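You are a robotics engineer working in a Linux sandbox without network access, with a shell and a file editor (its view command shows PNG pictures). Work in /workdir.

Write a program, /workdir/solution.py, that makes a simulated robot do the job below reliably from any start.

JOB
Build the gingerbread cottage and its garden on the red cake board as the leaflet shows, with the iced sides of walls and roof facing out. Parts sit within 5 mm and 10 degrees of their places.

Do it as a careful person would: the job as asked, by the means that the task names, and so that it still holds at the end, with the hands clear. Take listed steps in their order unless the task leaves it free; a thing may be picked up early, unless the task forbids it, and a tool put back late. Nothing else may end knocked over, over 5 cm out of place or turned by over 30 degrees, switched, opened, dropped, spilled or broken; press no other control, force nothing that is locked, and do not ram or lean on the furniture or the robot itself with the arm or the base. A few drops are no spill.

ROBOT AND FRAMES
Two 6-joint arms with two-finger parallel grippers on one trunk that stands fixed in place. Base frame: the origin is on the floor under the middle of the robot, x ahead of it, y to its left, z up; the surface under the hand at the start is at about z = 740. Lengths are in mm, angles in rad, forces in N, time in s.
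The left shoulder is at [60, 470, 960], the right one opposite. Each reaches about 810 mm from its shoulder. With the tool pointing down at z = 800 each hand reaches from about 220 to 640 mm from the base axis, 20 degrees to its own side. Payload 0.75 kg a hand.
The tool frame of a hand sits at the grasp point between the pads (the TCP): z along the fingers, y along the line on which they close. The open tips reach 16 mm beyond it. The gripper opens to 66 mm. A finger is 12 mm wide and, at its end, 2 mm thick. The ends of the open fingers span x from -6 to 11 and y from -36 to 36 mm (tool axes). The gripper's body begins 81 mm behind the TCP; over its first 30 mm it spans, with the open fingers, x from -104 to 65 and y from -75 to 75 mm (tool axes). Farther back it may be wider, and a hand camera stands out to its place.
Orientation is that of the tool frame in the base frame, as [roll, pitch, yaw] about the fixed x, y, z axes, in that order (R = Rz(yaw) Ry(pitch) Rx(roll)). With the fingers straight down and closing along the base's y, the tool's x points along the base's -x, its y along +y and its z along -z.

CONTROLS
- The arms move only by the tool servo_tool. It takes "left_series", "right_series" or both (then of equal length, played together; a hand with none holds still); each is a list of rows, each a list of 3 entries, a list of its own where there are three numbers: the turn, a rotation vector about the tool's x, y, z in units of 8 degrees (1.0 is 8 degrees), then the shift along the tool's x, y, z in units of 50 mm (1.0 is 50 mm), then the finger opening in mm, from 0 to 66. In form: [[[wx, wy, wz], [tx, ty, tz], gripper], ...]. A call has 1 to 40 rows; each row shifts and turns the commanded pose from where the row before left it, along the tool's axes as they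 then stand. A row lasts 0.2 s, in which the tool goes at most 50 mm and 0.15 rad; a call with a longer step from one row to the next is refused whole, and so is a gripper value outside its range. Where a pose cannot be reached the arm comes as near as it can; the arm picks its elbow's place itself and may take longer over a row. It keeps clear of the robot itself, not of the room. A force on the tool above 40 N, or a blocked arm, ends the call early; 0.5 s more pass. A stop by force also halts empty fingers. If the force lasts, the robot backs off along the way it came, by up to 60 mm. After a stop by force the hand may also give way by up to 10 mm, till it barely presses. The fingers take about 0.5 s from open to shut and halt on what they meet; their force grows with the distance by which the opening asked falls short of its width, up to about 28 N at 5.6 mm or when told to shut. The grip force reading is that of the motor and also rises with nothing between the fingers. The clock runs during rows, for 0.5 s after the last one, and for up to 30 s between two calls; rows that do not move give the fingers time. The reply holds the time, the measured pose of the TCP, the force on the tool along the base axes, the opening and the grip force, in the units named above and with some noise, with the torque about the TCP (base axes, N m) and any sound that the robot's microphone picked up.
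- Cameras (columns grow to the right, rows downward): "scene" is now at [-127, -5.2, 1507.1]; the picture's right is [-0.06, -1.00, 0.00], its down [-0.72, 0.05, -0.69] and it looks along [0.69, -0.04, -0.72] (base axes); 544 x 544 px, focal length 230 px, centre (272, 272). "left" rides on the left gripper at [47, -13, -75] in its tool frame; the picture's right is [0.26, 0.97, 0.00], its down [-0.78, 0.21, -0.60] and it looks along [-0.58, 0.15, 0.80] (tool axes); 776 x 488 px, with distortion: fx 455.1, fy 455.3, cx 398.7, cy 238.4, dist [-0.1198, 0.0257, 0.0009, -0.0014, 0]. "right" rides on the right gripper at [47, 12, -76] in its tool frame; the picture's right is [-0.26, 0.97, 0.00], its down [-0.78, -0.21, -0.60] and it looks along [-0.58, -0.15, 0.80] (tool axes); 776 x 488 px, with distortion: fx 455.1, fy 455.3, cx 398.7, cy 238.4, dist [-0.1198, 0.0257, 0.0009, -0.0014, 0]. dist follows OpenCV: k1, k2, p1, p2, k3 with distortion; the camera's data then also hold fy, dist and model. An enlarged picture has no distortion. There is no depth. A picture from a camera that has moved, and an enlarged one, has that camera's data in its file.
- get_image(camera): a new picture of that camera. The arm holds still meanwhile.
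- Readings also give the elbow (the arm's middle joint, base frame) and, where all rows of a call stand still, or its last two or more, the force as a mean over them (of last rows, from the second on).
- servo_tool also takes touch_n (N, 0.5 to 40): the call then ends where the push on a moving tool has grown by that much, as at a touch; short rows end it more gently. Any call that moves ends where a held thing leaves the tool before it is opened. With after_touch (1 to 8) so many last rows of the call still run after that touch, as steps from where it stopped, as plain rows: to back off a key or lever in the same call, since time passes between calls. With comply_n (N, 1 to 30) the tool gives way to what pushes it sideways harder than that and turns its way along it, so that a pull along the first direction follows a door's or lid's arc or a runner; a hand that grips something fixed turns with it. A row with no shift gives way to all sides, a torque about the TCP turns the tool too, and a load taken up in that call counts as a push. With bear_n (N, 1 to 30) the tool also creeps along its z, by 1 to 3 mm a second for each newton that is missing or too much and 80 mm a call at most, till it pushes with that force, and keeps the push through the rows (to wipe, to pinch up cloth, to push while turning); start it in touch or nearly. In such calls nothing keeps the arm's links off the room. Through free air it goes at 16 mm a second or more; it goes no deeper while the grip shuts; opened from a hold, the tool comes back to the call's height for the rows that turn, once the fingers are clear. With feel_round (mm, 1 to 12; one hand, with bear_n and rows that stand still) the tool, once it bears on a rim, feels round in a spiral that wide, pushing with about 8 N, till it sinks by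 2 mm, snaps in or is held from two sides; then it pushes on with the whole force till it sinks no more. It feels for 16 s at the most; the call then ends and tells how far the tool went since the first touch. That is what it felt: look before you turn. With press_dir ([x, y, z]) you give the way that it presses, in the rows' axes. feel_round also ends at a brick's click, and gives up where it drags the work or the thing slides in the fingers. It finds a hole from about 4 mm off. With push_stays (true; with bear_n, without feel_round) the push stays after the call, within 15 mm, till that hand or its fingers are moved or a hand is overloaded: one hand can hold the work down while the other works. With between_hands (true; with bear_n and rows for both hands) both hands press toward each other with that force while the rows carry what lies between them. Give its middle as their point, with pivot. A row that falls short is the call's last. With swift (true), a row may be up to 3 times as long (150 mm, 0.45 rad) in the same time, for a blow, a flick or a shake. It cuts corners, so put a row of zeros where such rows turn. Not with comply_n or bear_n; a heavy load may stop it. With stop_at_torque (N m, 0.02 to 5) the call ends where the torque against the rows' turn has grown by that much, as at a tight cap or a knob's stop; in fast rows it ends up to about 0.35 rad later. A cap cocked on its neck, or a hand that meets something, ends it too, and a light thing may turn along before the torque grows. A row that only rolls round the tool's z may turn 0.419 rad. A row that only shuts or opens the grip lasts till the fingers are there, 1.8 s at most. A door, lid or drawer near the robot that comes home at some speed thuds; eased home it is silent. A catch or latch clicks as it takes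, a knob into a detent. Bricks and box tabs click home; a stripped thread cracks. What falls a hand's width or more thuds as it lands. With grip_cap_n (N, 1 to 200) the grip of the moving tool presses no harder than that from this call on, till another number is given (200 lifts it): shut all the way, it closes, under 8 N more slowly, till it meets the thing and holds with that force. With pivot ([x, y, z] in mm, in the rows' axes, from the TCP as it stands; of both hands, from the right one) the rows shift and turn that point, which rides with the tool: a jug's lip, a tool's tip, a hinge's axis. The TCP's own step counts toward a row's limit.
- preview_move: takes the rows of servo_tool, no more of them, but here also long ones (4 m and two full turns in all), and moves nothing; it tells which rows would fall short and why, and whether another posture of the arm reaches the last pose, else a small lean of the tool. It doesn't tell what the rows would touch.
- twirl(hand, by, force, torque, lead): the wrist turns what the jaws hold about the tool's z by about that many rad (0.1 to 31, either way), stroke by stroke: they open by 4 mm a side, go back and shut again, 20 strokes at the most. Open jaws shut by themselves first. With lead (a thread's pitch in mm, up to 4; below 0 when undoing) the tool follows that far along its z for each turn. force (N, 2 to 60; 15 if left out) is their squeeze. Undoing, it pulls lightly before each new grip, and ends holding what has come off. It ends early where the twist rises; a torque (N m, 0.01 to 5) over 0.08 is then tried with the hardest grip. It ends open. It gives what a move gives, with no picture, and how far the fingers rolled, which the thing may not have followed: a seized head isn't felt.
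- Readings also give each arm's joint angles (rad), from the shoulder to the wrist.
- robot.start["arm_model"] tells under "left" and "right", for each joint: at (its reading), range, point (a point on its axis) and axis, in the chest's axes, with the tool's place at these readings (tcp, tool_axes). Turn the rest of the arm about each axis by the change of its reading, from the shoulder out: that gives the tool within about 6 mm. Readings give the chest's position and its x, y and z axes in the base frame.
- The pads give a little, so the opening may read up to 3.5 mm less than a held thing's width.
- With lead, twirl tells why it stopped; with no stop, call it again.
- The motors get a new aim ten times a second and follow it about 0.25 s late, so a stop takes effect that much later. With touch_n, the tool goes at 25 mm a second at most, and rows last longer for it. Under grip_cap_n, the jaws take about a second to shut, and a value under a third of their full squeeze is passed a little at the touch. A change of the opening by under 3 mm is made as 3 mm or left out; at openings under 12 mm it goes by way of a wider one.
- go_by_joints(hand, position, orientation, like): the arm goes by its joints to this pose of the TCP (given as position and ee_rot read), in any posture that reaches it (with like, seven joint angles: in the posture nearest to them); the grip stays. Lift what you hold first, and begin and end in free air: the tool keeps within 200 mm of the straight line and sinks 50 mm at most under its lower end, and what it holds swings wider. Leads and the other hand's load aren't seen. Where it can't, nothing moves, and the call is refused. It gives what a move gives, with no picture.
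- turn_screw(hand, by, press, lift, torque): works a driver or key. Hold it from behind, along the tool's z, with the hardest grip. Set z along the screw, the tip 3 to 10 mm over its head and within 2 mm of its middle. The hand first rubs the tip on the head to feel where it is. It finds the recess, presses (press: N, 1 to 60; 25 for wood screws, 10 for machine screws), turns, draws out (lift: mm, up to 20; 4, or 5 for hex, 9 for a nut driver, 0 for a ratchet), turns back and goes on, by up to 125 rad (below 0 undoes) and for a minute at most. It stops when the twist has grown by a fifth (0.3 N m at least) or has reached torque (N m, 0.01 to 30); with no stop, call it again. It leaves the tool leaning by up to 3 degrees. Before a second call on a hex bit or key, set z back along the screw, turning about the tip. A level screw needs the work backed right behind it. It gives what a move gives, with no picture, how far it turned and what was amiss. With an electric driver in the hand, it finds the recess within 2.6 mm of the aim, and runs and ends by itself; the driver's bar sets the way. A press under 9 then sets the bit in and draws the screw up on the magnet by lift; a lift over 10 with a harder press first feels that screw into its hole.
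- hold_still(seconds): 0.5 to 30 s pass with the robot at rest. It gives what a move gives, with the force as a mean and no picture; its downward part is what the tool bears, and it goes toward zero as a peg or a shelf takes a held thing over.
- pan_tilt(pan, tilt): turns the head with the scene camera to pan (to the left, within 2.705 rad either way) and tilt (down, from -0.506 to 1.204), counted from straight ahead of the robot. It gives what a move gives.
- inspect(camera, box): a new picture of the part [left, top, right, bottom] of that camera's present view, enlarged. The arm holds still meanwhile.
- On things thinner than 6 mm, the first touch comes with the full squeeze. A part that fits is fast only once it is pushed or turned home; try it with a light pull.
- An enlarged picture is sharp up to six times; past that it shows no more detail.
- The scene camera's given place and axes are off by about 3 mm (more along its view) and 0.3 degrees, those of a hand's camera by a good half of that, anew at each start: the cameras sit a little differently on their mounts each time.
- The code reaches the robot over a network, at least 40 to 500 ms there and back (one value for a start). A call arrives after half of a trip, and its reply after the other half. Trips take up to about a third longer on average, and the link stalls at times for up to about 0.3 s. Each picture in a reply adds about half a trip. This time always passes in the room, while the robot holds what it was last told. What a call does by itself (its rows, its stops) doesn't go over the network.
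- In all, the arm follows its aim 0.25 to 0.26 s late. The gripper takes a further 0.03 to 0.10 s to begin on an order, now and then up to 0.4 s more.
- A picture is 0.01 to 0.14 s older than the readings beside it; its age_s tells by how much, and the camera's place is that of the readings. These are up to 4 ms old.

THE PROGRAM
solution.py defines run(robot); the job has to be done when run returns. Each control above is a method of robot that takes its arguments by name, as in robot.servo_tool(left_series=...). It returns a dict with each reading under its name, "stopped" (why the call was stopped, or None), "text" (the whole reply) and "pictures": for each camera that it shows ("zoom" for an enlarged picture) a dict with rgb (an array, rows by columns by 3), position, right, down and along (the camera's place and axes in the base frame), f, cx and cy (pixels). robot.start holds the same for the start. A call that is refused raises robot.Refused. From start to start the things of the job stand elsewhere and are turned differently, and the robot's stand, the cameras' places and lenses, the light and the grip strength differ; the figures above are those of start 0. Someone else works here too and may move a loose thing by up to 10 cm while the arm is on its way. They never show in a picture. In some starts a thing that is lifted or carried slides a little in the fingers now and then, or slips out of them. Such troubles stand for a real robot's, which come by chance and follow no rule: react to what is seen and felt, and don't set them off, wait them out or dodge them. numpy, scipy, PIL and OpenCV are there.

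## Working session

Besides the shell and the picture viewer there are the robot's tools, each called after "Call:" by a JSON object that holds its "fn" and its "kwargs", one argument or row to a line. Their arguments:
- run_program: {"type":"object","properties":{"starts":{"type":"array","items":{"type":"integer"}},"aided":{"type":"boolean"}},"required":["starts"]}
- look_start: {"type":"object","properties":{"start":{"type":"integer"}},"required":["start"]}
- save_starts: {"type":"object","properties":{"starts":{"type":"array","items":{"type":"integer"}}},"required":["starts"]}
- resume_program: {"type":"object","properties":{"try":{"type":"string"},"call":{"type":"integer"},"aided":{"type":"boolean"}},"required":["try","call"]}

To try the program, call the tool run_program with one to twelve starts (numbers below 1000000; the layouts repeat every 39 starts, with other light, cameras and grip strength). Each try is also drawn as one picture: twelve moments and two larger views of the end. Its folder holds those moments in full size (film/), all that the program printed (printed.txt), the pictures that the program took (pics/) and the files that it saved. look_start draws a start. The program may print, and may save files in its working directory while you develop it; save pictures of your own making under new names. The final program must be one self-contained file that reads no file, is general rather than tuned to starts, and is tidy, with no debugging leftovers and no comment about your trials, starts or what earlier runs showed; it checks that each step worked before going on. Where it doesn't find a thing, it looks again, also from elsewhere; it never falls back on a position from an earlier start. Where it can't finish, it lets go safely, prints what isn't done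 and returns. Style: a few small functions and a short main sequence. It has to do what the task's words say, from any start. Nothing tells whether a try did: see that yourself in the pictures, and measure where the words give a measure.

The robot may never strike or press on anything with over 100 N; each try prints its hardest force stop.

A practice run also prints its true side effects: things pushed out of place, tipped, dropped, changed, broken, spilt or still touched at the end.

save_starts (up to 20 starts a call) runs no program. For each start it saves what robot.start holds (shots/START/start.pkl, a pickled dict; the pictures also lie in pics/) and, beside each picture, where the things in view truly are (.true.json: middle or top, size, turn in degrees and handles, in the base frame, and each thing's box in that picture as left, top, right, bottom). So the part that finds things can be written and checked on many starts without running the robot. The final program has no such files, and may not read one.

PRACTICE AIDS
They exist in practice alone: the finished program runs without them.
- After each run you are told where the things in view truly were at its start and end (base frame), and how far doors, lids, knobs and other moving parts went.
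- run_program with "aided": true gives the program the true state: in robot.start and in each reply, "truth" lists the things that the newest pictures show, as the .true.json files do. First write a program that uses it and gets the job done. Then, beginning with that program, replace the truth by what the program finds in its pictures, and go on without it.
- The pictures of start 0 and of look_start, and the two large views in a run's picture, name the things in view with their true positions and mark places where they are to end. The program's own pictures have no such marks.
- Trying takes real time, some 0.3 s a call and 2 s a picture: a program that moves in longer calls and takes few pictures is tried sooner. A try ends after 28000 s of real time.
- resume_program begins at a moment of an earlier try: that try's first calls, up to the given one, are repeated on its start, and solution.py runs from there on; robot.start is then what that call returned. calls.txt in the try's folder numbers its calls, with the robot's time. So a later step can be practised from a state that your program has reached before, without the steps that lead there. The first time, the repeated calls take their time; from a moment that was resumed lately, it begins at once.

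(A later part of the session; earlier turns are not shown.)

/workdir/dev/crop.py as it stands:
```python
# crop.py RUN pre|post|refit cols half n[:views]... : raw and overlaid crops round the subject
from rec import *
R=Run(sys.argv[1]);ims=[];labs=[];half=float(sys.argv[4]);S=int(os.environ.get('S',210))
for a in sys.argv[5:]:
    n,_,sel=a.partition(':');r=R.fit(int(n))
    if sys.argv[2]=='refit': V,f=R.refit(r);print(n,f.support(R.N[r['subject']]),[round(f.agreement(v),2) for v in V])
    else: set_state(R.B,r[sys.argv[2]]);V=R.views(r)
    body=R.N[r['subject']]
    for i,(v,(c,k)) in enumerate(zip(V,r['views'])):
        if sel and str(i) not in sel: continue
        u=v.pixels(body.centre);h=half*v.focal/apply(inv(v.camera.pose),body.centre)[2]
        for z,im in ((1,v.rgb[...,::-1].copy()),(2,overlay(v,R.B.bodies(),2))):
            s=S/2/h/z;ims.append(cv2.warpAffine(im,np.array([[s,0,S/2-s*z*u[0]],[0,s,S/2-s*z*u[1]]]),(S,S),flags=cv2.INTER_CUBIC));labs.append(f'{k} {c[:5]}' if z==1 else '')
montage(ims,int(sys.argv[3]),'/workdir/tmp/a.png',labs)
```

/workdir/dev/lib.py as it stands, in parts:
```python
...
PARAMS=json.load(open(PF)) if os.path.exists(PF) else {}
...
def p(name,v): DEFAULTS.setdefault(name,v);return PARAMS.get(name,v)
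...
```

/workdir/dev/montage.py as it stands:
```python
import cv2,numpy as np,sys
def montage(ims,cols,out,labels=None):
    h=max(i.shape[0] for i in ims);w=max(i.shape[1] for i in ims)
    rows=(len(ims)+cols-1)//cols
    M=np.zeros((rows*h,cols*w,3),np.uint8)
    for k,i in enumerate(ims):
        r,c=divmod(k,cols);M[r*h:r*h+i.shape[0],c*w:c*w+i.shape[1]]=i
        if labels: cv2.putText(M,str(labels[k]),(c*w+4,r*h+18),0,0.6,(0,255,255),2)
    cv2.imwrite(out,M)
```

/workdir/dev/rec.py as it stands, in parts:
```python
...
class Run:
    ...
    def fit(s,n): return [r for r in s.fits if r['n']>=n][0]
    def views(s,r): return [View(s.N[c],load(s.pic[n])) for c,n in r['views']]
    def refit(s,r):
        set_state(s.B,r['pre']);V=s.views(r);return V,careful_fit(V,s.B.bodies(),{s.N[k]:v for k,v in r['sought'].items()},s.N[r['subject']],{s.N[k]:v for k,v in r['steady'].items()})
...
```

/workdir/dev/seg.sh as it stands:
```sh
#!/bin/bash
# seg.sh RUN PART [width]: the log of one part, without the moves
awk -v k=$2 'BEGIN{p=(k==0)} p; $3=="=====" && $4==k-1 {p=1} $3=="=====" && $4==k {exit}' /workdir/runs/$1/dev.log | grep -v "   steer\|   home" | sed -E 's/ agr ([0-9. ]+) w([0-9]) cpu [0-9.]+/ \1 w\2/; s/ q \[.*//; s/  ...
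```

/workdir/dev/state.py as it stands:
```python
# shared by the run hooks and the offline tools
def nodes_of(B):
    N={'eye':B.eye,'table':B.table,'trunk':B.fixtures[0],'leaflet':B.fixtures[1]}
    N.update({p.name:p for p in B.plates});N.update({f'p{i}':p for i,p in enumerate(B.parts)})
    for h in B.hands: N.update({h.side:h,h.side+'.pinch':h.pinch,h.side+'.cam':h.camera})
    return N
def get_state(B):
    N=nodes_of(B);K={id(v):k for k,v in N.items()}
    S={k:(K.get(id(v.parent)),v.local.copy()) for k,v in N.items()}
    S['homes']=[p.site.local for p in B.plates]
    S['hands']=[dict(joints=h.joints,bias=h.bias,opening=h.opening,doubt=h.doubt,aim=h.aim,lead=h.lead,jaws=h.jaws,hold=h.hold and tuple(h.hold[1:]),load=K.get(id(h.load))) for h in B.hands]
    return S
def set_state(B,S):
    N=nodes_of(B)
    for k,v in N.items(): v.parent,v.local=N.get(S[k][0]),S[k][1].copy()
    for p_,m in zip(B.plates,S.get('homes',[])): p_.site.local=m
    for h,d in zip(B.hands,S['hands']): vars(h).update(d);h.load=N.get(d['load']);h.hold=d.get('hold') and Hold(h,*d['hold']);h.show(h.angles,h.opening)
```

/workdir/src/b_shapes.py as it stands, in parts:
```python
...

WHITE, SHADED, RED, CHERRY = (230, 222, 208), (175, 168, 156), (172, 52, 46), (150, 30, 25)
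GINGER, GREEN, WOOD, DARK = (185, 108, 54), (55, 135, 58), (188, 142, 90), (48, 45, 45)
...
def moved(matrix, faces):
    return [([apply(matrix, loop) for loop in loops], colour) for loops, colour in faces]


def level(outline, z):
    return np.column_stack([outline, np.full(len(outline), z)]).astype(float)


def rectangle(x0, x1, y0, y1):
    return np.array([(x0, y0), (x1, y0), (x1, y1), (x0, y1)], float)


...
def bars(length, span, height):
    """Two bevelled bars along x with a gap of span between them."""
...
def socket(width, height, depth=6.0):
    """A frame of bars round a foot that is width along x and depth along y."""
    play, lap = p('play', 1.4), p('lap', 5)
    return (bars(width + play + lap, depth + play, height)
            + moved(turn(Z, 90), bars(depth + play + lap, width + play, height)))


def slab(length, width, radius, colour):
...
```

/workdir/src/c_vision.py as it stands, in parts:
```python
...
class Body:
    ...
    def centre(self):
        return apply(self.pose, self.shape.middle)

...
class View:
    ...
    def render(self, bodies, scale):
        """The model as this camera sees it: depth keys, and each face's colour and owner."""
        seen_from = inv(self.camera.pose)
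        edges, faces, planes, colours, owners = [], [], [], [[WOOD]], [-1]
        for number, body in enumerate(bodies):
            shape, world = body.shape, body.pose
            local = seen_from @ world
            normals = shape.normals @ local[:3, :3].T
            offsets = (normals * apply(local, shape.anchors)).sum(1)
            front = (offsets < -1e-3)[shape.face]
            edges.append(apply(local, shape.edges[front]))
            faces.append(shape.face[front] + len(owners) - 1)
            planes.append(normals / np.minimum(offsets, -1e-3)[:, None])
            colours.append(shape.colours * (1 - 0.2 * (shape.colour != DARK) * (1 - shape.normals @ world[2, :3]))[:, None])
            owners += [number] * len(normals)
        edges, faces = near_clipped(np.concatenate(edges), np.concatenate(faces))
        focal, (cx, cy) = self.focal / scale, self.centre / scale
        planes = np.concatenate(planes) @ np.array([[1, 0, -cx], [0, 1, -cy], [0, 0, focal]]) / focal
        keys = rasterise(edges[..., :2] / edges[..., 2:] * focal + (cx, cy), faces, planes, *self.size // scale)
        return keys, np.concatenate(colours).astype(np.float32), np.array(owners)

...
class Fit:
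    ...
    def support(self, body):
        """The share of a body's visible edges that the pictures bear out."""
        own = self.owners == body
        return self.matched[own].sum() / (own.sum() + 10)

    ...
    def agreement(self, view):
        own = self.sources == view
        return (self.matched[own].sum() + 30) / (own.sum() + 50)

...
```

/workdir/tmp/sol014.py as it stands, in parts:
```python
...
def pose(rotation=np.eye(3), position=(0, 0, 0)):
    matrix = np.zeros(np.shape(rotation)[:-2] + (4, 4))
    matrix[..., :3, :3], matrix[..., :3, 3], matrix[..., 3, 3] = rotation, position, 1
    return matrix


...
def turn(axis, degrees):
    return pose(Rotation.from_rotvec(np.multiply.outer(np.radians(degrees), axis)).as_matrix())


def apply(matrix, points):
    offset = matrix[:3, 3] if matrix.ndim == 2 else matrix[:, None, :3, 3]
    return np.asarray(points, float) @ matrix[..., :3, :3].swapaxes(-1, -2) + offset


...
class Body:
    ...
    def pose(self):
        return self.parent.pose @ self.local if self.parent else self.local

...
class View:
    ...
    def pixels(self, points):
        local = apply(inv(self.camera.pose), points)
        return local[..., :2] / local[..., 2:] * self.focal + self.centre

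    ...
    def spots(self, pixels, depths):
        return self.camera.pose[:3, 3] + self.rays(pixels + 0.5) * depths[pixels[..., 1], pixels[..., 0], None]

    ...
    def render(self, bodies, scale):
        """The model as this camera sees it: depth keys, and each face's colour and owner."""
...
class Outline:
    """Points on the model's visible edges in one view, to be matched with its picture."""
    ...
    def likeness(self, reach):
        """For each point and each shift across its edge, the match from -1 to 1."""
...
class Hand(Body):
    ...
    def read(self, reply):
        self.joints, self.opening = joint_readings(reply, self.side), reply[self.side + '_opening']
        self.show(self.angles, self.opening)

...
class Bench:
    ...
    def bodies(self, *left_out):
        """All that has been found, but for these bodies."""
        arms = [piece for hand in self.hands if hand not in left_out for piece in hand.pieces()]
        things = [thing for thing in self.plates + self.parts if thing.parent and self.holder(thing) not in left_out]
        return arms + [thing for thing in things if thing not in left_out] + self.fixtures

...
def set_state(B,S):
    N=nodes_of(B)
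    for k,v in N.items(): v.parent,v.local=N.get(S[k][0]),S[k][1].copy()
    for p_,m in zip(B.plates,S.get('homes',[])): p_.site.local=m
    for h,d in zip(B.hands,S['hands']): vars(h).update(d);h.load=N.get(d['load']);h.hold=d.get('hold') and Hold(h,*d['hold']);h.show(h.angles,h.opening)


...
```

View /workdir/tmp/a.png

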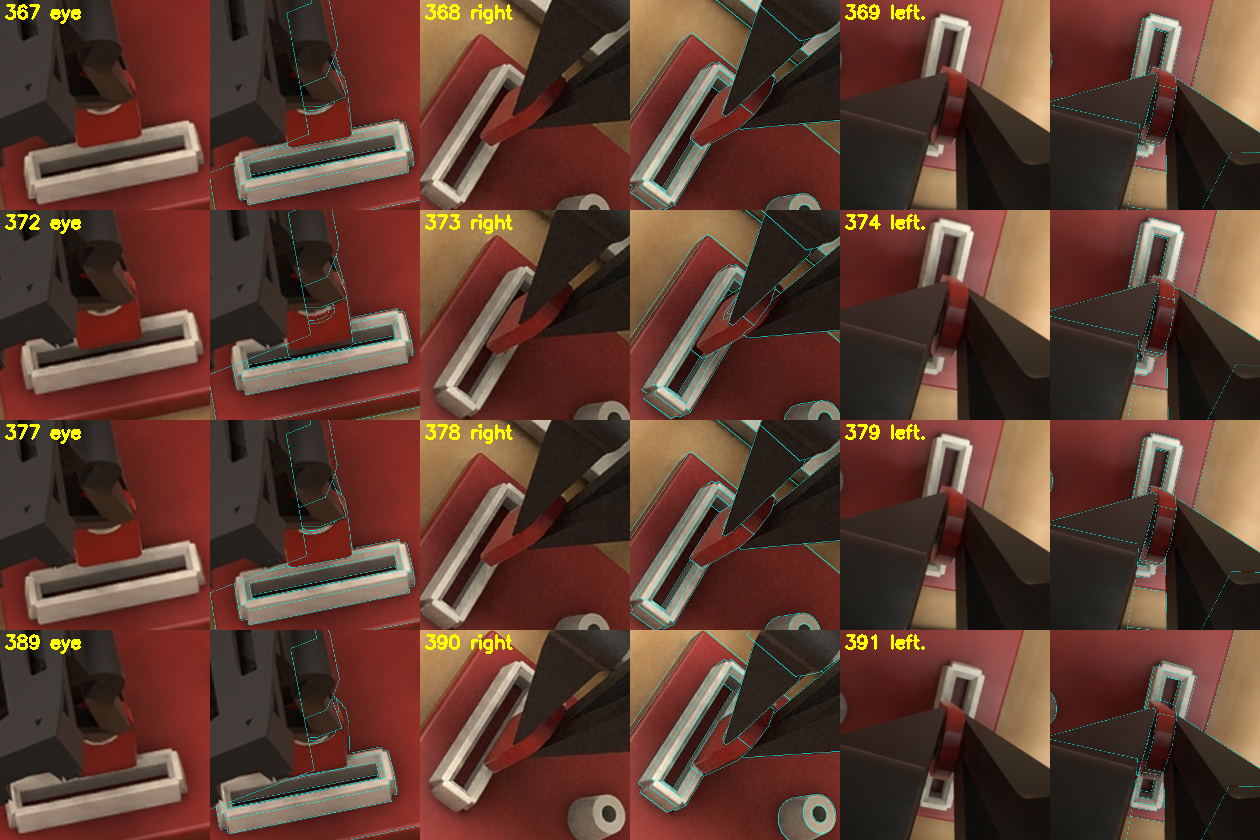

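```bash
cd /workdir && cat > dev/descents.py <<'E'
import sys,re,glob
for f in sorted(glob.glob(f'/workdir/runs/{sys.argv[1]}*/dev.log')):
    L=open(f).read().split('\n');cur=None
    for i,l in enumerate(L):
        m=re.search(r'\] ease_in (.*) (left|right) site',l)
        if m: cur=[f.split('/')[-2][4:],re.match(r'\[(\d+)',l)[1],m[1][:8],m[2][0]];n=0;last=None;down=False
        elif cur:
            m=re.search(r'misfit h (\S+) max (\S+) aside (\S+)',l)
            if m:
                if down: cur.append(f'h{m[1]}/a{m[3]}')
                else: last=f'h{m[1]}/a{m[3]}';n+=1
            m=re.search(r'steer \w+ \[(.*?)\] left \[(.*?)\]',l)
            if m and 'home' not in L[i+1] and 'misfit' in L[i+2] and 'misfit' in L[i-1]:
                if not down: cur+=[f'{n}x',last]
                down=True;cur.append('>('+','.join(m[2].split()[:3])+')')
            if 'let_go' in l or 'SETBACK' in l:
                bad='SETBACK' in l
                if bad or len(sys.argv)>2: print(*cur,'CAUGHT' if 'caught' in l else l.split('SETBACK')[-1][8:40] if bad else '')
                cur=None
E
python dev/descents.py 014 | uniq -f2 | cut -c1-220; echo; python dev/descents.py 014_start[12] all | cut -c1-170
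```

```text
start0 142 side wal r 3x h16.7/a0.4 >(-0.9,0.2,2.9) h3.4/a1.3 >(-1.,2.3,2.8) h2.7/a1.3 >(-0.8,1.3,1.4) h1.4/a1.4 CAUGHT
start0 251 side wal r 3x h15.6/a0.8 >(-1.,0.4,1.3) h2.6/a1.6 >(-0.6,2.1,1.6) h2.7/a1.9 >(-0.7,1.8,1.8) h3.0/a1.8 >(-0.4,1.,2.1) h2.9/a0.9 CAUGHT
start0 526 door l 5x h16.4/a1.0 >(5.8,-3.2,13.1) h11.8/a7.4 CAUGHT
start0 769 roof pan r 3x h14.5/a1.1 >(0.6,2.7,7.1) h7.4/a2.6 >(0.7,1.9,3.9) h3.9/a1.1 >(0.3,2.,1.5) h2.0/a2.3 CAUGHT
start0 1123 tree r 4x h18.1/a0.5 >(3.7,3.1,11.2) h11.0/a5.7 CAUGHT
start1 457 door r  the door is not where it was th
start12 341 door l 4x h15.4/a0.7 >(1.8,-2.1,6.5) h5.0/a3.2 >(1.8,-1.8,5.8) h4.6/a3.3 >(2.1,-2.2,5.6) h4.6/a3.1 CAUGHT
start12 579 chimney l 4x h16.1/a0.9 >(1.5,-0.9,5.8) h4.3/a1.3 >(1.,-0.3,4.1) h2.5/a3.2 >(1.7,-0.2,0.2) h0.6/a3.6 CAUGHT
start12 615 chimney l 3x h18.2/a0.8 >(0.8,0.6,7.5) h7.6/a4.7 CAUGHT
start16 356 door l 5x h10.5/a1.1 >(4.1,-4.,8.6) h11.5/a8.0 CAUGHT
start2 593 roof pan l 3x h15.9/a0.6 >(-3.2,-5.7,6.2) h9.6/a3.5 >(-3.8,-3.8,5.) h9.0/a3.8 >(-2.6,-2.8,4.9) h6.9/a3.2 CAUGHT
start20 488 door l 3x h15.9/a1.3 >(1.7,-0.9,10.9) h11.7/a1.7  the door is not where it was th
start20 520 door l  the door is not where it was th
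start20 587 door l  too far for the left arm
start20 614 door l 3x h17.2/a1.2 >(0.,-3.3,11.7) h11.3/a3.9 >(1.6,-5.5,11.2) h11.6/a6.9 CAUGHT
start20 643 door l 4x h17.0/a1.3 >(2.9,-2.2,11.3) h11.2/a3.1 >(3.3,-4.6,10.3) h10.1/a6.8 CAUGHT
start3 586 roof pan l 3x h16.1/a1.1 >(-3.4,-4.,8.2) h9.9/a4.0 >(-3.8,-2.8,5.6) h9.3/a4.1 CAUGHT
start7 958 lollipop r  too far for the right arm
start8 391 door l  the door is not where it was th

start1 96 side wal l 3x h15.3/a0.9 >(1.,-0.5,1.7) h0.4/a1.0 
start1 175 side wal r 3x h15.3/a0.5 >(-0.9,-1.3,1.1) h0.4/a2.1 
start1 244 door gab l 4x h69.0/a1.1 >(0.4,-0.9,5.) h52.0/a2.1 >(1.,-0.5,0.9) h30.6/a2.7 >(-0.6,0.,-1.5) h7.4/a0.6 >(0.1,-1.3,1.3) h0.5/a1.0 
start1 340 window g r 3x h73.1/a1.0 >(-0.3,1.3,-1.3) h50.3/a1.6 >(0.3,-1.1,-0.) h27.8/a0.7 >(-0.2,0.2,1.) h6.9/a0.8 >(0.7,0.6,1.5) h0.9/a1.3 
start1 412 door l 3x h17.2/a0.7 >(0.,-0.9,1.7) h1.0/a1.7 
start1 457 door r  the door is not where it was th
start1 477 door r 4x h17.3/a0.7 >(1.7,1.,8.3) h7.2/a2.7 >(1.4,-0.4,1.2) h0.6/a2.1 
start1 530 roof pan r 3x h15.6/a0.6 >(0.1,-0.6,2.3) h0.6/a1.7 
start1 578 roof pan l 3x h16.4/a1.3 >(-0.4,-1.1,-0.) h-0.1/a0.8 
start1 622 chimney l 5x h16.7/a0.7 >(0.3,-0.6,2.) h0.4/a1.1 
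start1 708 tree l 3x h16.8/a0.7 >(-0.7,-0.1,0.6) h-0.3/a0.5 
start1 757 tree r 4x h15.7/a0.5 >(0.3,-0.1,3.7) h2.4/a0.6 >(0.3,-0.1,-0.2) h-0.8/a0.6 
start1 817 tree r 3x h18.3/a1.0 >(-0.6,0.1,0.1) h-0.7/a0.2 
start12 81 side wal l 3x h16.1/a0.7 >(0.6,0.1,0.8) h-0.5/a0.5 
start12 129 side wal l 3x h14.4/a1.3 >(0.3,-0.3,0.7) h0.0/a0.8 
start12 181 door gab l 3x h72.7/a0.9 >(-0.2,0.3,2.2) h52.9/a0.7 >(1.5,0.8,-0.) h30.7/a2.2 >(-2.5,0.1,-2.2) h4.6/a0.9 >(1.1,0.1,0.9) h1.9/a0.3 
start12 274 window g r 3x h71.9/a0.5 >(0.9,0.3,-0.3) h49.3/a1.7 >(-0.3,-0.4,-1.4) h25.9/a1.5 >(1.2,-0.1,0.2) h4.5/a1.4 >(-0.,0.5,2.2) h1.4/a1.2 
start12 341 door l 4x h15.4/a0.7 >(1.8,-2.1,6.5) h5.0/a3.2 >(1.8,-1.8,5.8) h4.6/a3.3 >(2.1,-2.2,5.6) h4.6/a3.1 CAUGHT
start12 382 door l 3x h18.6/a0.9 >(2.1,0.5,9.3) h7.2/a1.1 >(1.5,-1.6,5.2) h5.1/a1.7 >(0.7,0.6,-0.3) h0.7/a3.4 
start12 463 roof pan r 3x h14.9/a0.6 >(0.3,2.,3.1) h2.3/a1.1 >(-0.6,0.2,-0.2) h-0.8/a1.1 
start12 517 roof pan l 4x h14.5/a0.9 >(-0.1,-0.4,1.1) h-0.1/a0.6 
start12 579 chimney l 4x h16.1/a0.9 >(1.5,-0.9,5.8) h4.3/a1.3 >(1.,-0.3,4.1) h2.5/a3.2 >(1.7,-0.2,0.2) h0.6/a3.6 CAUGHT
start12 615 chimney l 3x h18.2/a0.8 >(0.8,0.6,7.5) h7.6/a4.7 CAUGHT
start12 641 chimney l 3x h18.7/a0.5 >(0.7,-0.9,1.9) h0.4/a3.5 
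start12 721 tree l 3x h18.3/a0.4 >(0.3,-0.3,1.) h0.0/a0.2 
start12 790 tree l 3x h19.2/a1.2 >(0.2,-0.1,1.2) h-0.1/a0.6 
start12 846 tree r 3x h18.9/a1.1 >(0.2,-0.3,0.5) h-0.5/a0.4 
start16 77 side wal r 3x h14.1/a0.6 >(1.3,0.5,7.2) h5.9/a1.6 >(-1.3,1.9,3.9) h3.1/a1.4 >(1.1,1.5,0.2) h-0.3/a0.9 
start16 158 side wal r 3x h13.8/a0.5 >(-0.1,-0.7,0.6) h-0.4/a0.9 
start16 207 door gab l 3x h70.3/a0.9 >(-0.1,-2.,5.4) h54.2/a3.3 >(0.1,-0.3,1.4) h33.6/a0.6 >(0.4,0.3,-2.6) h8.7/a0.6 >(0.6,0.3,1.9) h0.7/a1.8 
start16 292 window g r 3x h72.2/a0.4 >(1.2,0.,2.7) h52.8/a1.4 >(-0.5,-1.1,0.1) h30.9/a0.7 >(-1.4,-0.,-0.6) h8.2/a1.9 >(0.8,1.2,2.7) h1.5/a1.2 
start16 356 door l 5x h10.5/a1.1 >(4.1,-4.,8.6) h11.5/a8.0 CAUGHT
start2 122 side wal r 3x h14.7/a0.8 >(0.1,-0.8,1.6) h0.5/a2.2 
start2 192 side wal r 6x h13.5/a1.1 >(1.1,1.2,1.5) h-0.5/a1.5 
start2 276 door gab l 3x h71.6/a0.9 >(-0.1,0.4,-4.4) h44.7/a1.8 >(1.2,-2.,7.2) h30.3/a2.3 >(0.6,0.2,-1.4) h6.7/a1.3 >(0.7,0.4,1.6) h0.6/a1.5 
start2 366 window g r 3x h72.1/a0.7 >(1.5,-1.7,1.1) h50.6/a2.6 >(0.5,1.,-0.2) h28.4/a1.1 >(0.2,-0.1,1.4) h8.0/a1.2 >(-0.,-1.,1.9) h1.2/a0.9 
start2 430 door l 3x h18.9/a0.4 >(0.5,-0.,1.4) h1.4/a1.8 
start2 478 door r 3x h17.6/a0.8 >(0.3,-0.3,2.2) h2.3/a1.8 >(1.4,-0.1,2.8) h1.6/a1.9 
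start2 536 roof pan r 4x h14.4/a1.0 >(-0.4,0.8,-0.4) h-0.3/a0.6 
start2 593 roof pan l 3x h15.9/a0.6 >(-3.2,-5.7,6.2) h9.6/a3.5 >(-3.8,-3.8,5.) h9.0/a3.8 >(-2.6,-2.8,4.9) h6.9/a3.2 CAUGHT
start2 630 roof pan l 4x h14.4/a1.3 >(0.,-1.7,2.3) h2.1/a0.5 >(-0.4,-0.8,0.9) h0.1/a0.5 
start2 679 chimney l 3x h19.0/a1.2 >(-0.6,-1.4,2.4) h0.5/a0.5 
start2 754 tree l 3x h18.4/a1.0 >(2.1,-0.6,8.1) h7.8/a1.7 >(1.1,-1.5,1.2) h-0.0/a1.2 
start2 806 tree r 3x h17.1/a0.7 >(1.4,1.4,9.4) h8.1/a1.9 >(0.6,1.,0.3) h-0.5/a0.8 
start2 862 tree r 3x h18.1/a0.2 >(0.6,-0.3,0.4) h-0.8/a1.0 
start2 907 lollipop r 3x h22.8/a0.3 >(-0.5,-0.1,1.1) h2.3/a1.5 >(1.5,-0.1,1.4) h0.1/a1.5 
start20 101 side wal l 4x h13.9/a1.1 >(0.6,-0.7,6.6) h5.3/a1.3 >(-0.3,-0.4,0.4) h-0.5/a0.7 
start20 157 side wal l 3x h14.9/a1.2 >(0.6,0.8,1.1) h-0.1/a1.5 
start20 308 door gab l 4x h70.8/a0.7 >(0.5,-0.8,2.) h50.7/a1.6 >(0.7,0.2,0.9) h29.4/a1.2 >(0.5,0.5,0.2) h7.4/a0.9 >(-0.6,-0.5,1.3) h0.7/a0.8 
start20 428 window g l 3x h72.6/a0.6 >(1.4,-0.1,-0.5) h49.9/a1.2 >(0.2,0.3,-0.3) h27.3/a0.4 >(-0.2,0.5,0.3) h5.7/a0.1 >(0.1,0.4,2.2) h1.5/a0.3 
start20 488 door l 3x h15.9/a1.3 >(1.7,-0.9,10.9) h11.7/a1.7  the door is not where it was th
start20 520 door l  the door is not where it was th
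start20 569 door l  the door is not where it was th
start20 587 door l  too far for the left arm
start20 614 door l 3x h17.2/a1.2 >(0.,-3.3,11.7) h11.3/a3.9 >(1.6,-5.5,11.2) h11.6/a6.9 CAUGHT
start20 643 door l 4x h17.0/a1.3 >(2.9,-2.2,11.3) h11.2/a3.1 >(3.3,-4.6,10.3) h10.1/a6.8 CAUGHT
start20 678 door l 3x h17.0/a1.2 >(0.7,-0.6,1.2) h0.7/a1.8 
```

```bash
cd /workdir && cat > dev/pts.py <<'E'
# pts.py RUN cols half n[:views]... : real | drawn | matched points round the subject
from rec import *
R=Run(sys.argv[1]);ims=[];labs=[];half=float(sys.argv[3]);S=int(os.environ.get('S',210))
for a in sys.argv[4:]:
    n,_,sel=a.partition(':');r=R.fit(int(n));set_state(R.B,r['post']);V=R.views(r);body=R.N[r['subject']]
    for i,(v,(c,k)) in enumerate(zip(V,r['views'])):
        if sel and str(i) not in sel: continue
        u=v.pixels(body.centre);h=half*v.focal/apply(inv(v.camera.pose),body.centre)[2];s=S/2/h;M=np.array([[s,0,S/2-s*u[0]],[0,s,S/2-s*u[1]]])
        keys,col,_=v.render(R.B.bodies(),1);real=cv2.warpAffine(v.rgb[...,::-1].copy(),M,(S,S),flags=cv2.INTER_CUBIC)
        o=Outline(v,R.B.bodies(),2);m=o.likeness(1).max(1);pts=real.copy()
        for sp,q,ow in zip(o.spots,m,o.owner):
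            if o.bodies[ow] is body: cv2.circle(pts,tuple(np.int32(M@np.r_[(sp+.5)*2,1]).tolist()),1,(0,255,0) if q>.55 else (0,255,255) if q>.3 else (255,80,0),-1)
        ims+=[real,cv2.warpAffine(col[keys&0xFFFF][...,::-1].astype(np.uint8),M,(S,S)),pts];labs+=[f'{k} {c[:5]}','','']
montage(ims,int(sys.argv[2]),'/workdir/tmp/a.png',labs)
E
python dev/pts.py 014_start16 6 30 345 356 369 379:1
```

```text
(no output)
```

View /workdir/tmp/a.png

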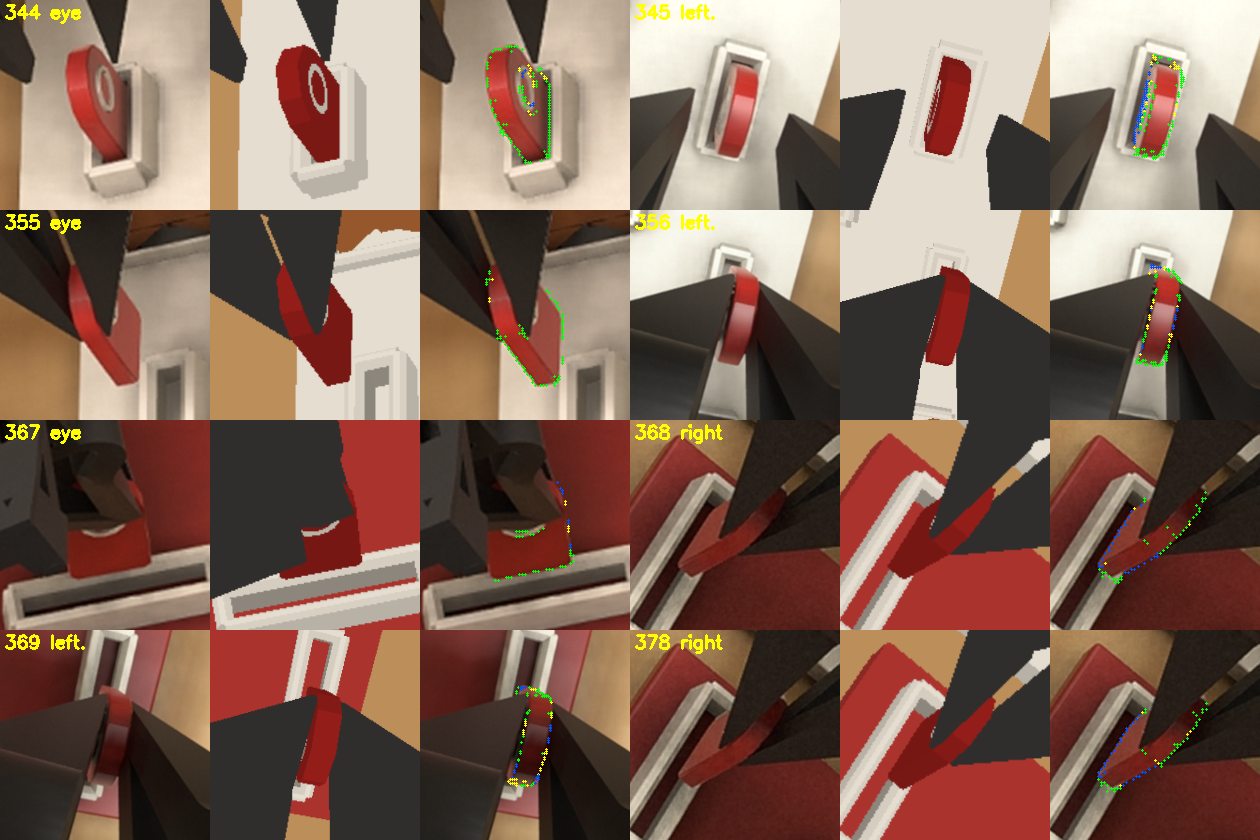

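```bash
cd /workdir/dev && cat > x4.py <<'E'
from rec import *
from collections import defaultdict
acc=defaultdict(list)
for run in ('014_start16','014_start0','014_start12','014_start2','014_start20','014_start8'):
    R=Run(run);B=R.B
    for r in [r for r in R.fits if r['subject'] in('p4','p8','p9','p7','p11') and r['support']>.4][::4]:
        set_state(B,r['post'])
        for v in R.views(r):
            bodies=B.bodies();keys,col,own=v.render(bodies,1);f=keys&0xFFFF
            inner=cv2.morphologyEx(f.astype(np.uint16),cv2.MORPH_GRADIENT,np.ones((3,3)))==0
            first=np.cumsum([1]+[len(b.shape.normals) for b in bodies]);dep=1e9/(keys>>16).clip(1)
            m=inner&(f>0)
            if m.sum()<1000: continue
            lit=m&np.isin(own[f],[bodies.index(p_) for p_ in B.plates]);
            if lit.sum()<1000: continue
            gain=np.median(v.rgb[lit].mean(1)/col[f[lit]].mean(1))
            for b in (B.board,B.rack,B.tray,B.parts[4],B.parts[7],B.parts[8],B.parts[2]):
                k=bodies.index(b);mm=m&(own[f]==k)
                if not mm.any(): continue
                face=f[mm]-first[k];c=b.shape.colours[face].astype(int);nz=(b.shape.normals@b.pose[2,:3])[face];rgb=v.rgb[mm]/gain
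                kind=np.where(nz>.9,'top',np.where(nz>.3,'bevel','side')).astype(object)
                if b in B.plates:
                    px=np.argwhere(mm)[:,::-1];loc=apply(inv(b.pose),v.spots(px,dep))
                    sh=b.shape.edges[(b.shape.colours[b.shape.face]==SHADED).all(1)];sh=sh[abs(sh[:,:,2]).max(1)<.01]
                    sh=np.concatenate([np.linspace(a,c_,40) for a,c_ in sh]);d=cKDTree(sh).query(loc)[0]
                    kind[(d<3.6)&(nz>.9)&(abs(loc[:,2])<.5)]='floor'
                for key in set(zip(map(tuple,c.tolist()),kind)):
                    s=(c==key[0]).all(1)&(kind==key[1])
                    if s.sum()>25: acc[(b.name,)+key].append(np.median(rgb[s],0))
for k in sorted(acc):
    a=np.array(acc[k])
    if len(a)>5: print(k,len(a),np.median(a,0).round(),'bright q20,80',np.percentile(a.mean(1),[20,80]).round())
E
python x4.py
```

```text
('board', (172, 52, 46), 'floor') 147 [106.  47.  41.] bright q20,80 [56. 76.]
('board', (172, 52, 46), 'side') 54 [112.  42.  29.] bright q20,80 [52. 69.]
('board', (172, 52, 46), 'top') 160 [162.  61.  54.] bright q20,80 [89. 97.]
('board', (175, 168, 156), 'side') 148 [101.  90.  80.] bright q20,80 [ 70. 109.]
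('board', (230, 222, 208), 'bevel') 154 [192. 175. 158.] bright q20,80 [147. 212.]
('board', (230, 222, 208), 'side') 156 [161. 141. 126.] bright q20,80 [ 98. 165.]
('board', (230, 222, 208), 'top') 152 [251. 244. 229.] bright q20,80 [214. 269.]
('chimney', (185, 108, 54), 'side') 84 [106.  63.  36.] bright q20,80 [54. 79.]
('chimney', (230, 222, 208), 'side') 72 [194. 181. 164.] bright q20,80 [145. 206.]
('chimney', (230, 222, 208), 'top') 69 [241. 236. 223.] bright q20,80 [181. 265.]
('door', (150, 30, 25), 'bevel') 80 [158.  48.  39.] bright q20,80 [60. 99.]
('door', (150, 30, 25), 'side') 101 [124.  42.  33.] bright q20,80 [52. 88.]
('door', (150, 30, 25), 'top') 72 [160.  50.  44.] bright q20,80 [ 50. 111.]
('door', (230, 222, 208), 'side') 33 [167. 139. 123.] bright q20,80 [ 95. 168.]
('door gable', (185, 108, 54), 'bevel') 99 [165.  97.  56.] bright q20,80 [ 78. 125.]
('door gable', (185, 108, 54), 'side') 140 [82. 44. 24.] bright q20,80 [35. 67.]
('door gable', (185, 108, 54), 'top') 59 [173. 104.  61.] bright q20,80 [ 84. 123.]
('door gable', (230, 222, 208), 'side') 68 [150. 127. 115.] bright q20,80 [103. 161.]
('rack', (175, 168, 156), 'side') 81 [107. 101.  89.] bright q20,80 [ 88. 111.]
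('rack', (230, 222, 208), 'bevel') 110 [215. 207. 188.] bright q20,80 [180. 234.]
('rack', (230, 222, 208), 'floor') 95 [150. 142. 126.] bright q20,80 [119. 159.]
('rack', (230, 222, 208), 'side') 127 [159. 144. 122.] bright q20,80 [111. 157.]
('rack', (230, 222, 208), 'top') 127 [239. 229. 212.] bright q20,80 [218. 255.]
('tray', (175, 168, 156), 'side') 15 [92. 89. 81.] bright q20,80 [71. 95.]
('tray', (230, 222, 208), 'bevel') 39 [179. 171. 154.] bright q20,80 [125. 194.]
('tray', (230, 222, 208), 'floor') 24 [175. 166. 152.] bright q20,80 [149. 175.]
('tray', (230, 222, 208), 'side') 72 [148. 132. 110.] bright q20,80 [109. 160.]
('tray', (230, 222, 208), 'top') 74 [234. 225. 208.] bright q20,80 [216. 262.]
('tree', (55, 135, 58), 'bevel') 67 [ 61. 105.  53.] bright q20,80 [61. 92.]
('tree', (55, 135, 58), 'side') 65 [53. 94. 46.] bright q20,80 [51. 73.]
('tree', (230, 222, 208), 'side') 32 [205. 196. 175.] bright q20,80 [157. 208.]
```

```bash
cd /workdir && cat dev/bench.py; python - <<'E'
import sys;sys.path.insert(0,'dev')
from rec import *
r=Run('014_start16').fit(369);print(r['truth'][:2]);print([t['name'] for t in r['truth']])
E
```

```text
# bench.py runs... : refits the recorded looks and compares with the truth
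from rec import *
import collections
PARAMS.update(eval(os.environ.get('P','{}')));rows=[];t0=time.time();step=int(os.environ.get('STEP',1))
for run in sys.argv[1:]:
    R=Run(run);E=[]
    for r in R.fits[::step]:
        if not r['subject'] or r['subject'][0]!='p' or not r['truth'] or r['support']<.2 or (run=='012_start28' and r['n']>322): continue
        part=R.N[r['subject']]
        if os.environ.get('ONLY') and os.environ['ONLY'] not in part.name: continue
        V,f=R.refit(r)
        c=min(r['truth'],key=lambda t:norm(np.array(t['centre'])-part.centre));e=part.centre-c['centre']
        if norm(e)<20: E.append((part.name,e,f.support(part),min(f.agreement(v) for v in V),f.sigmas[0]/list(r['sought'].values())[0][0],r['n']))
    m=np.median([e[1] for e in E],0)
    rows+=[(e[0],norm(e[1]-m),*e[2:],run) for e in E]
for name in sorted({r[0] for r in rows}):
    A=np.array([r[1:5] for r in rows if r[0]==name]);print(f'{name:15s} n {len(A):3d} err mean {A[:,0].mean():.2f} p90 {np.percentile(A[:,0],90):.1f} max {A[:,0].max():.1f} | sup mean {A[:,1].mean():.2f} min {A[:,1].min():.2f} | agr min {A[:,2].min():.2f} wide {(A[:,3]>1.1).sum()}')
print('worst',[(r[6],r[5],round(float(r[1]),1)) for r in sorted(rows,key=lambda r:-r[1])[:5]],f'{time.time()-t0:.0f}s')
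[{'name': 'gingerbread side wall', 'centre': [480.0, -89.0, 785.0], 'size': [130.0, 6.0, 66.0], 'yaw': -180.0, 'tilt': 0, 'foot_top_z': [752.0, 818.0]}, {'name': 'gingerbread side wall', 'centre': [481.0, -180.0, 785.0], 'size': [130.0, 6.0, 66.0], 'yaw': 0.0, 'tilt': 0, 'foot_top_z': [752.0, 818.0]}]
['gingerbread side wall', 'gingerbread side wall', 'gingerbread door gable', 'gingerbread window gable', 'sugar door', 'gingerbread roof panel', 'gingerbread roof panel', 'gingerbread chimney', 'tree cookie', 'tree cookie', 'tree cookie', 'lollipop', 'lollipop', 'gingerbread fence', 'gingerbread fence', 'gumdrop']
```

```bash
cd /workdir && cat > dev/bench2.py <<'E'
# bench2.py RUNPREFIX parts step : refits looks over the board; errors count from the walls' own
import os,sys,json
import lib;lib.PARAMS.update(eval(os.environ.get('P','{}')))
from rec import *
rows=[];t0=time.time();want=['p%d'%k for k in eval(sys.argv[2])]
for d in sorted(glob.glob(f'/workdir/runs/{sys.argv[1]}*')):
    run=d.split('/')[-1];R=Run(run);B=R.B;sel=[]
    for r in R.fits:
        if r['subject'] not in want or not r['truth'] or 'sought' not in r or len(r['views'])<2: continue
        set_state(B,r['post']);part=R.N[r['subject']]
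        if norm((part.centre-B.board.centre)[:2])<170 and B.parts[1].parent is B.board and part.centre[2]<900: sel.append(r)
    for r in sel[:40][::int(sys.argv[3])]:
        part=R.N[r['subject']];V,f=R.refit(r)
        def err(b):
            c=min(r['truth'],key=lambda t:norm(np.array(t['centre'])-b.centre));return b.centre-c['centre']
        e=err(part)-(err(B.parts[0])+err(B.parts[1]))/2
        if norm(e)<20: rows.append((part.name,norm(e[:2]),abs(e[2]),f.support(part),min(f.agreement(v) for v in V),f.sigmas[0]/list(r['sought'].values())[0][0],r['n'],run[4:]))
for name in sorted({r[0] for r in rows}):
    A=np.array([r[1:6] for r in rows if r[0]==name]);print(f'{name:12s} n {len(A):3d} xy {A[:,0].mean():.2f} p90 {np.percentile(A[:,0],90):.1f} z {A[:,1].mean():.2f} max {A[:,1].max():.1f} | sup {A[:,2].mean():.2f} min {A[:,2].min():.2f} | agr {A[:,3].mean():.2f} wide {(A[:,4]>1.1).sum()}')
print(os.environ.get('P'),'worst',[(r[7],r[6],round(float(np.hypot(r[1],r[2])),1)) for r in sorted(rows,key=lambda r:-np.hypot(r[1],r[2]))[:4]],f'{time.time()-t0:.0f}s')
E
python - <<'E'
s=open('/workdir/src/b_shapes.py').read()
s=s.replace("WHITE, SHADED, RED, CHERRY = (230, 222, 208), (175, 168, 156), (172, 52, 46), (150, 30, 25)","WHITE, SHADED, RED, CHERRY = (230, 222, 208), p('SHADED', (175, 168, 156)), p('RED', (172, 52, 46)), p('CHERRY', (150, 30, 25))")
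s=s.replace("""            + moved(turn(Z, 90), bars(depth + play + lap, width + play, height)))
""","""            + moved(turn(Z, 90), bars(depth + play + lap, width + play, height))
            + [([level(rectangle(-width, width, -depth - play, depth + play) / 2, 0.3)], p('FLOOR', None))] * (depth < 10 and bool(p('FLOOR', None))))
""")
open('/workdir/src/b_shapes.py','w').write(s)
s=open('/workdir/src/c_vision.py').read()
s=s.replace("(1 - 0.2 * (shape.colour != DARK)","(1 - p('shade', 0.2) * (shape.colour != DARK)")
open('/workdir/src/c_vision.py','w').write(s)
E
cd dev; (python bench2.py 014 "[4,7,8]" 3 > ../tmp/b1.txt &
P="dict(shade=.32,SHADED=(150,135,120),RED=(165,58,51),CHERRY=(170,50,42),FLOOR=(110,65,56))" python bench2.py 014 "[4,7,8]" 3 > ../tmp/b2.txt; wait); cat ../tmp/b1.txt ../tmp/b2.txt
```

```text
chimney      n  16 xy 2.23 p90 3.5 z 0.99 max 2.2 | sup 0.68 min 0.51 | agr 0.68 wide 0
door         n  64 xy 1.28 p90 2.8 z 2.01 max 14.8 | sup 0.51 min 0.18 | agr 0.65 wide 10
tree         n  23 xy 0.97 p90 1.7 z 0.48 max 1.7 | sup 0.77 min 0.64 | agr 0.67 wide 0
None worst [('start20', 575, 15.1), ('start20', 560, 10.2), ('start20', 545, 8.7), ('start8', 427, 7.1)] 98s
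chimney      n  16 xy 1.95 p90 3.2 z 0.75 max 2.1 | sup 0.67 min 0.54 | agr 0.73 wide 0
door         n  63 xy 1.29 p90 2.7 z 1.83 max 14.4 | sup 0.58 min 0.22 | agr 0.72 wide 8
tree         n  23 xy 0.94 p90 1.8 z 0.45 max 1.7 | sup 0.72 min 0.62 | agr 0.70 wide 0
dict(shade=.32,SHADED=(150,135,120),RED=(165,58,51),CHERRY=(170,50,42),FLOOR=(110,65,56)) worst [('start20', 575, 14.6), ('start20', 560, 10.4), ('start12', 376, 8.8), ('start20', 545, 7.4)] 89s
```

```bash
cd /workdir && dev/seg.sh 014_start20 4 105 | sed -n '9,48p'; python dev/crop.py 014_start20 post 6 42 509 515 526 545
```

```text
[485 811s] shut left 5.0
[488 814s] fit door sup 0.68 0.74 0.77 w1 moved [2.2 2.1 0.7 0.6 -0.1 -0. ] left [1.4 1.2 -1.1 0.5 -0.2 -
[488 814s] plan door left cost 0.3 pad [-6.3 0.6 26.5] w 6 cpu 0.0
[488 814s] ease_in door left site
[490 828s] travel left to [411.6 53.1 830.9] z [3. 0. -10.] left [1.6 3.1 -3.7 1.1 0. 0.3]
[491 836s] travel right to [452.3 -111.4 1060.8] z [4. 1. -9.] left [-2. -1.4 9.1 -0.1 -1.1 -1. ]
[494 836s] fit door sup 0.69 0.89 0.67 0.61 w1 moved [-5.2 -2.7 0.5 1.4 -3.1 1.5] right [-2. 0.4 -2.4 0.1
[494 836s] misfit h 38.3 max 39.1 aside 2.9
[501 843s] fit door sup 0.62 0.87 0.64 0.51 w1 moved [0.8 0.7 -0.9 1.6 -2. 0.1] right [0.7 -0.1 -0.5 0. -
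[501 843s] misfit h 23.6 max 24.2 aside 1.2
[508 851s] fit door sup 0.57 0.85 0.61 0.51 w4 moved [0.1 1.5 0.1 4.5 0.3 -1.6] right [0.6 0.2 0.2 -0. 0.
[508 851s] misfit h 15.9 max 16.4 aside 1.3
[512 856s] fit door sup 0.45 0.84 0.60 0.54 w2 moved [-1.1 0.2 1.6 2.9 0.7 1.6] right [-0.7 -0.2 0.4 -0. 
[512 856s] misfit h 11.7 max 11.9 aside 1.7
[516 861s] fit door sup 0.31 0.81 0.59 0.55 w3 moved [-2.8 0.1 -3.8 4.4 -2.2 -1.9] right [0.1 0.1 0.1 0. 
[517 865s] SETBACK ease_in the door is not where it was thought to be
[517 865s] SETBACK the door is not where it was thought to be
[519 865s] fit door sup 0.33 0.79 0.59 w1 moved [4. -0. 2.7 1.2 -2.4 -0.2] left [-0.2 -0.1 0.7 0.1 0.1 -0
[519 865s] plan door left cost 0.5 pad [-6.5 -1.5 27.4] w 6 cpu 0.0
[520 873s] travel right to [300. -470. 1010.] z [-0. -0. -10.] left [3.8 1.6 -3.6 1.1 0.4 1.1]
[520 873s] ease_in door left site
[521 878s] travel right to [329.6 -115.4 914. ] z [2. 2. -10.] left [-2.3 -0.6 7.3 -0.3 -0.6 -0.4]
[524 878s] fit door sup 0.31 0.78 0.81 0.59 w1 moved [0.1 -0.1 1. -0.6 -0.7 -0.2] right [-1.9 -0.2 0.1 0.
[525 882s] SETBACK ease_in the door is not where it was thought to be
[525 882s] SETBACK the door is not where it was thought to be
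[527 882s] fit door sup 0.28 0.79 0.61 w4 moved [-0.2 -2.1 -6.2 -3.8 -0.2 0.1] left [0.5 -0.1 0.1 -0. -0.
[529 882s] fit door sup 0.28 0.82 0.62 w1 moved [0.4 -0.2 0.2 0.2 0.6 0.1] left [0.3 -0.2 0.6 -0.1 -0.1 0
[530 890s] travel right to [335.4 -119.7 925.9] z [-2. 9. -4.] left [-2.3 2.4 -1.7 -0.1 -0. 1. ]
[533 890s] fit board sup 0.87 0.83 0.81 0.60 w1 moved [0. 0. 0. 0. -0. 0.] right [-0.5 0.8 0.5 0.1 -0.1 0
[533 890s] identify door False at [421.6 49.8 807. ] tilt 3 on pinch cpu 6.3 est-true [-2.4 0.8 -9. ] til
[533 890s] SETBACK the door is not to be found
[535 890s] fit door sup 0.22 0.84 0.57 w4 moved [5.4 -0.1 4.6 3.2 -15.9 4.9] left [0.7 -0.4 1.6 -0.1 -0.1
[537 890s] fit door sup 0.16 0.82 0.57 w1 moved [-0.2 -0. 0. 0.1 1.2 0.1] left [0.1 0. 0.3 -0. -0. 0. ] l
[538 905s] travel right to [465. -50.5 1099.4] z [2. 8. -6.] left [2.1 -5.1 -7. 0.3 1. -0.6]
[541 905s] fit board sup 0.83 0.88 0.64 0.60 w1 moved [0. 0. 0. 0. -0. -0.] right [1.1 -0.3 -1.5 -0.2 -0.
[541 905s] identify door False at [426.9 49.7 811.6] tilt 15 on pinch cpu 5.7 est-true [1.9 1.7 -7.4] til
[541 905s] SETBACK the door is not to be found
[543 905s] fit door sup 0.24 0.83 0.58 w4 moved [1.4 -1. -1.1 1.4 -0.6 1. ] left [0.3 -0.1 0.7 -0.1 -0. 0
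[545 905s] fit door sup 0.19 0.86 0.58 w1 moved [-0.6 0. 0.6 0.5 0.4 -0. ] left [0.2 0.1 0.2 -0. -0. -0. 
[546 919s] travel right to [283.9 -129.4 942.4] z [2. 10. -0.] left [-0.3 9.8 7.1 1.5 -0.2 2. ]
```

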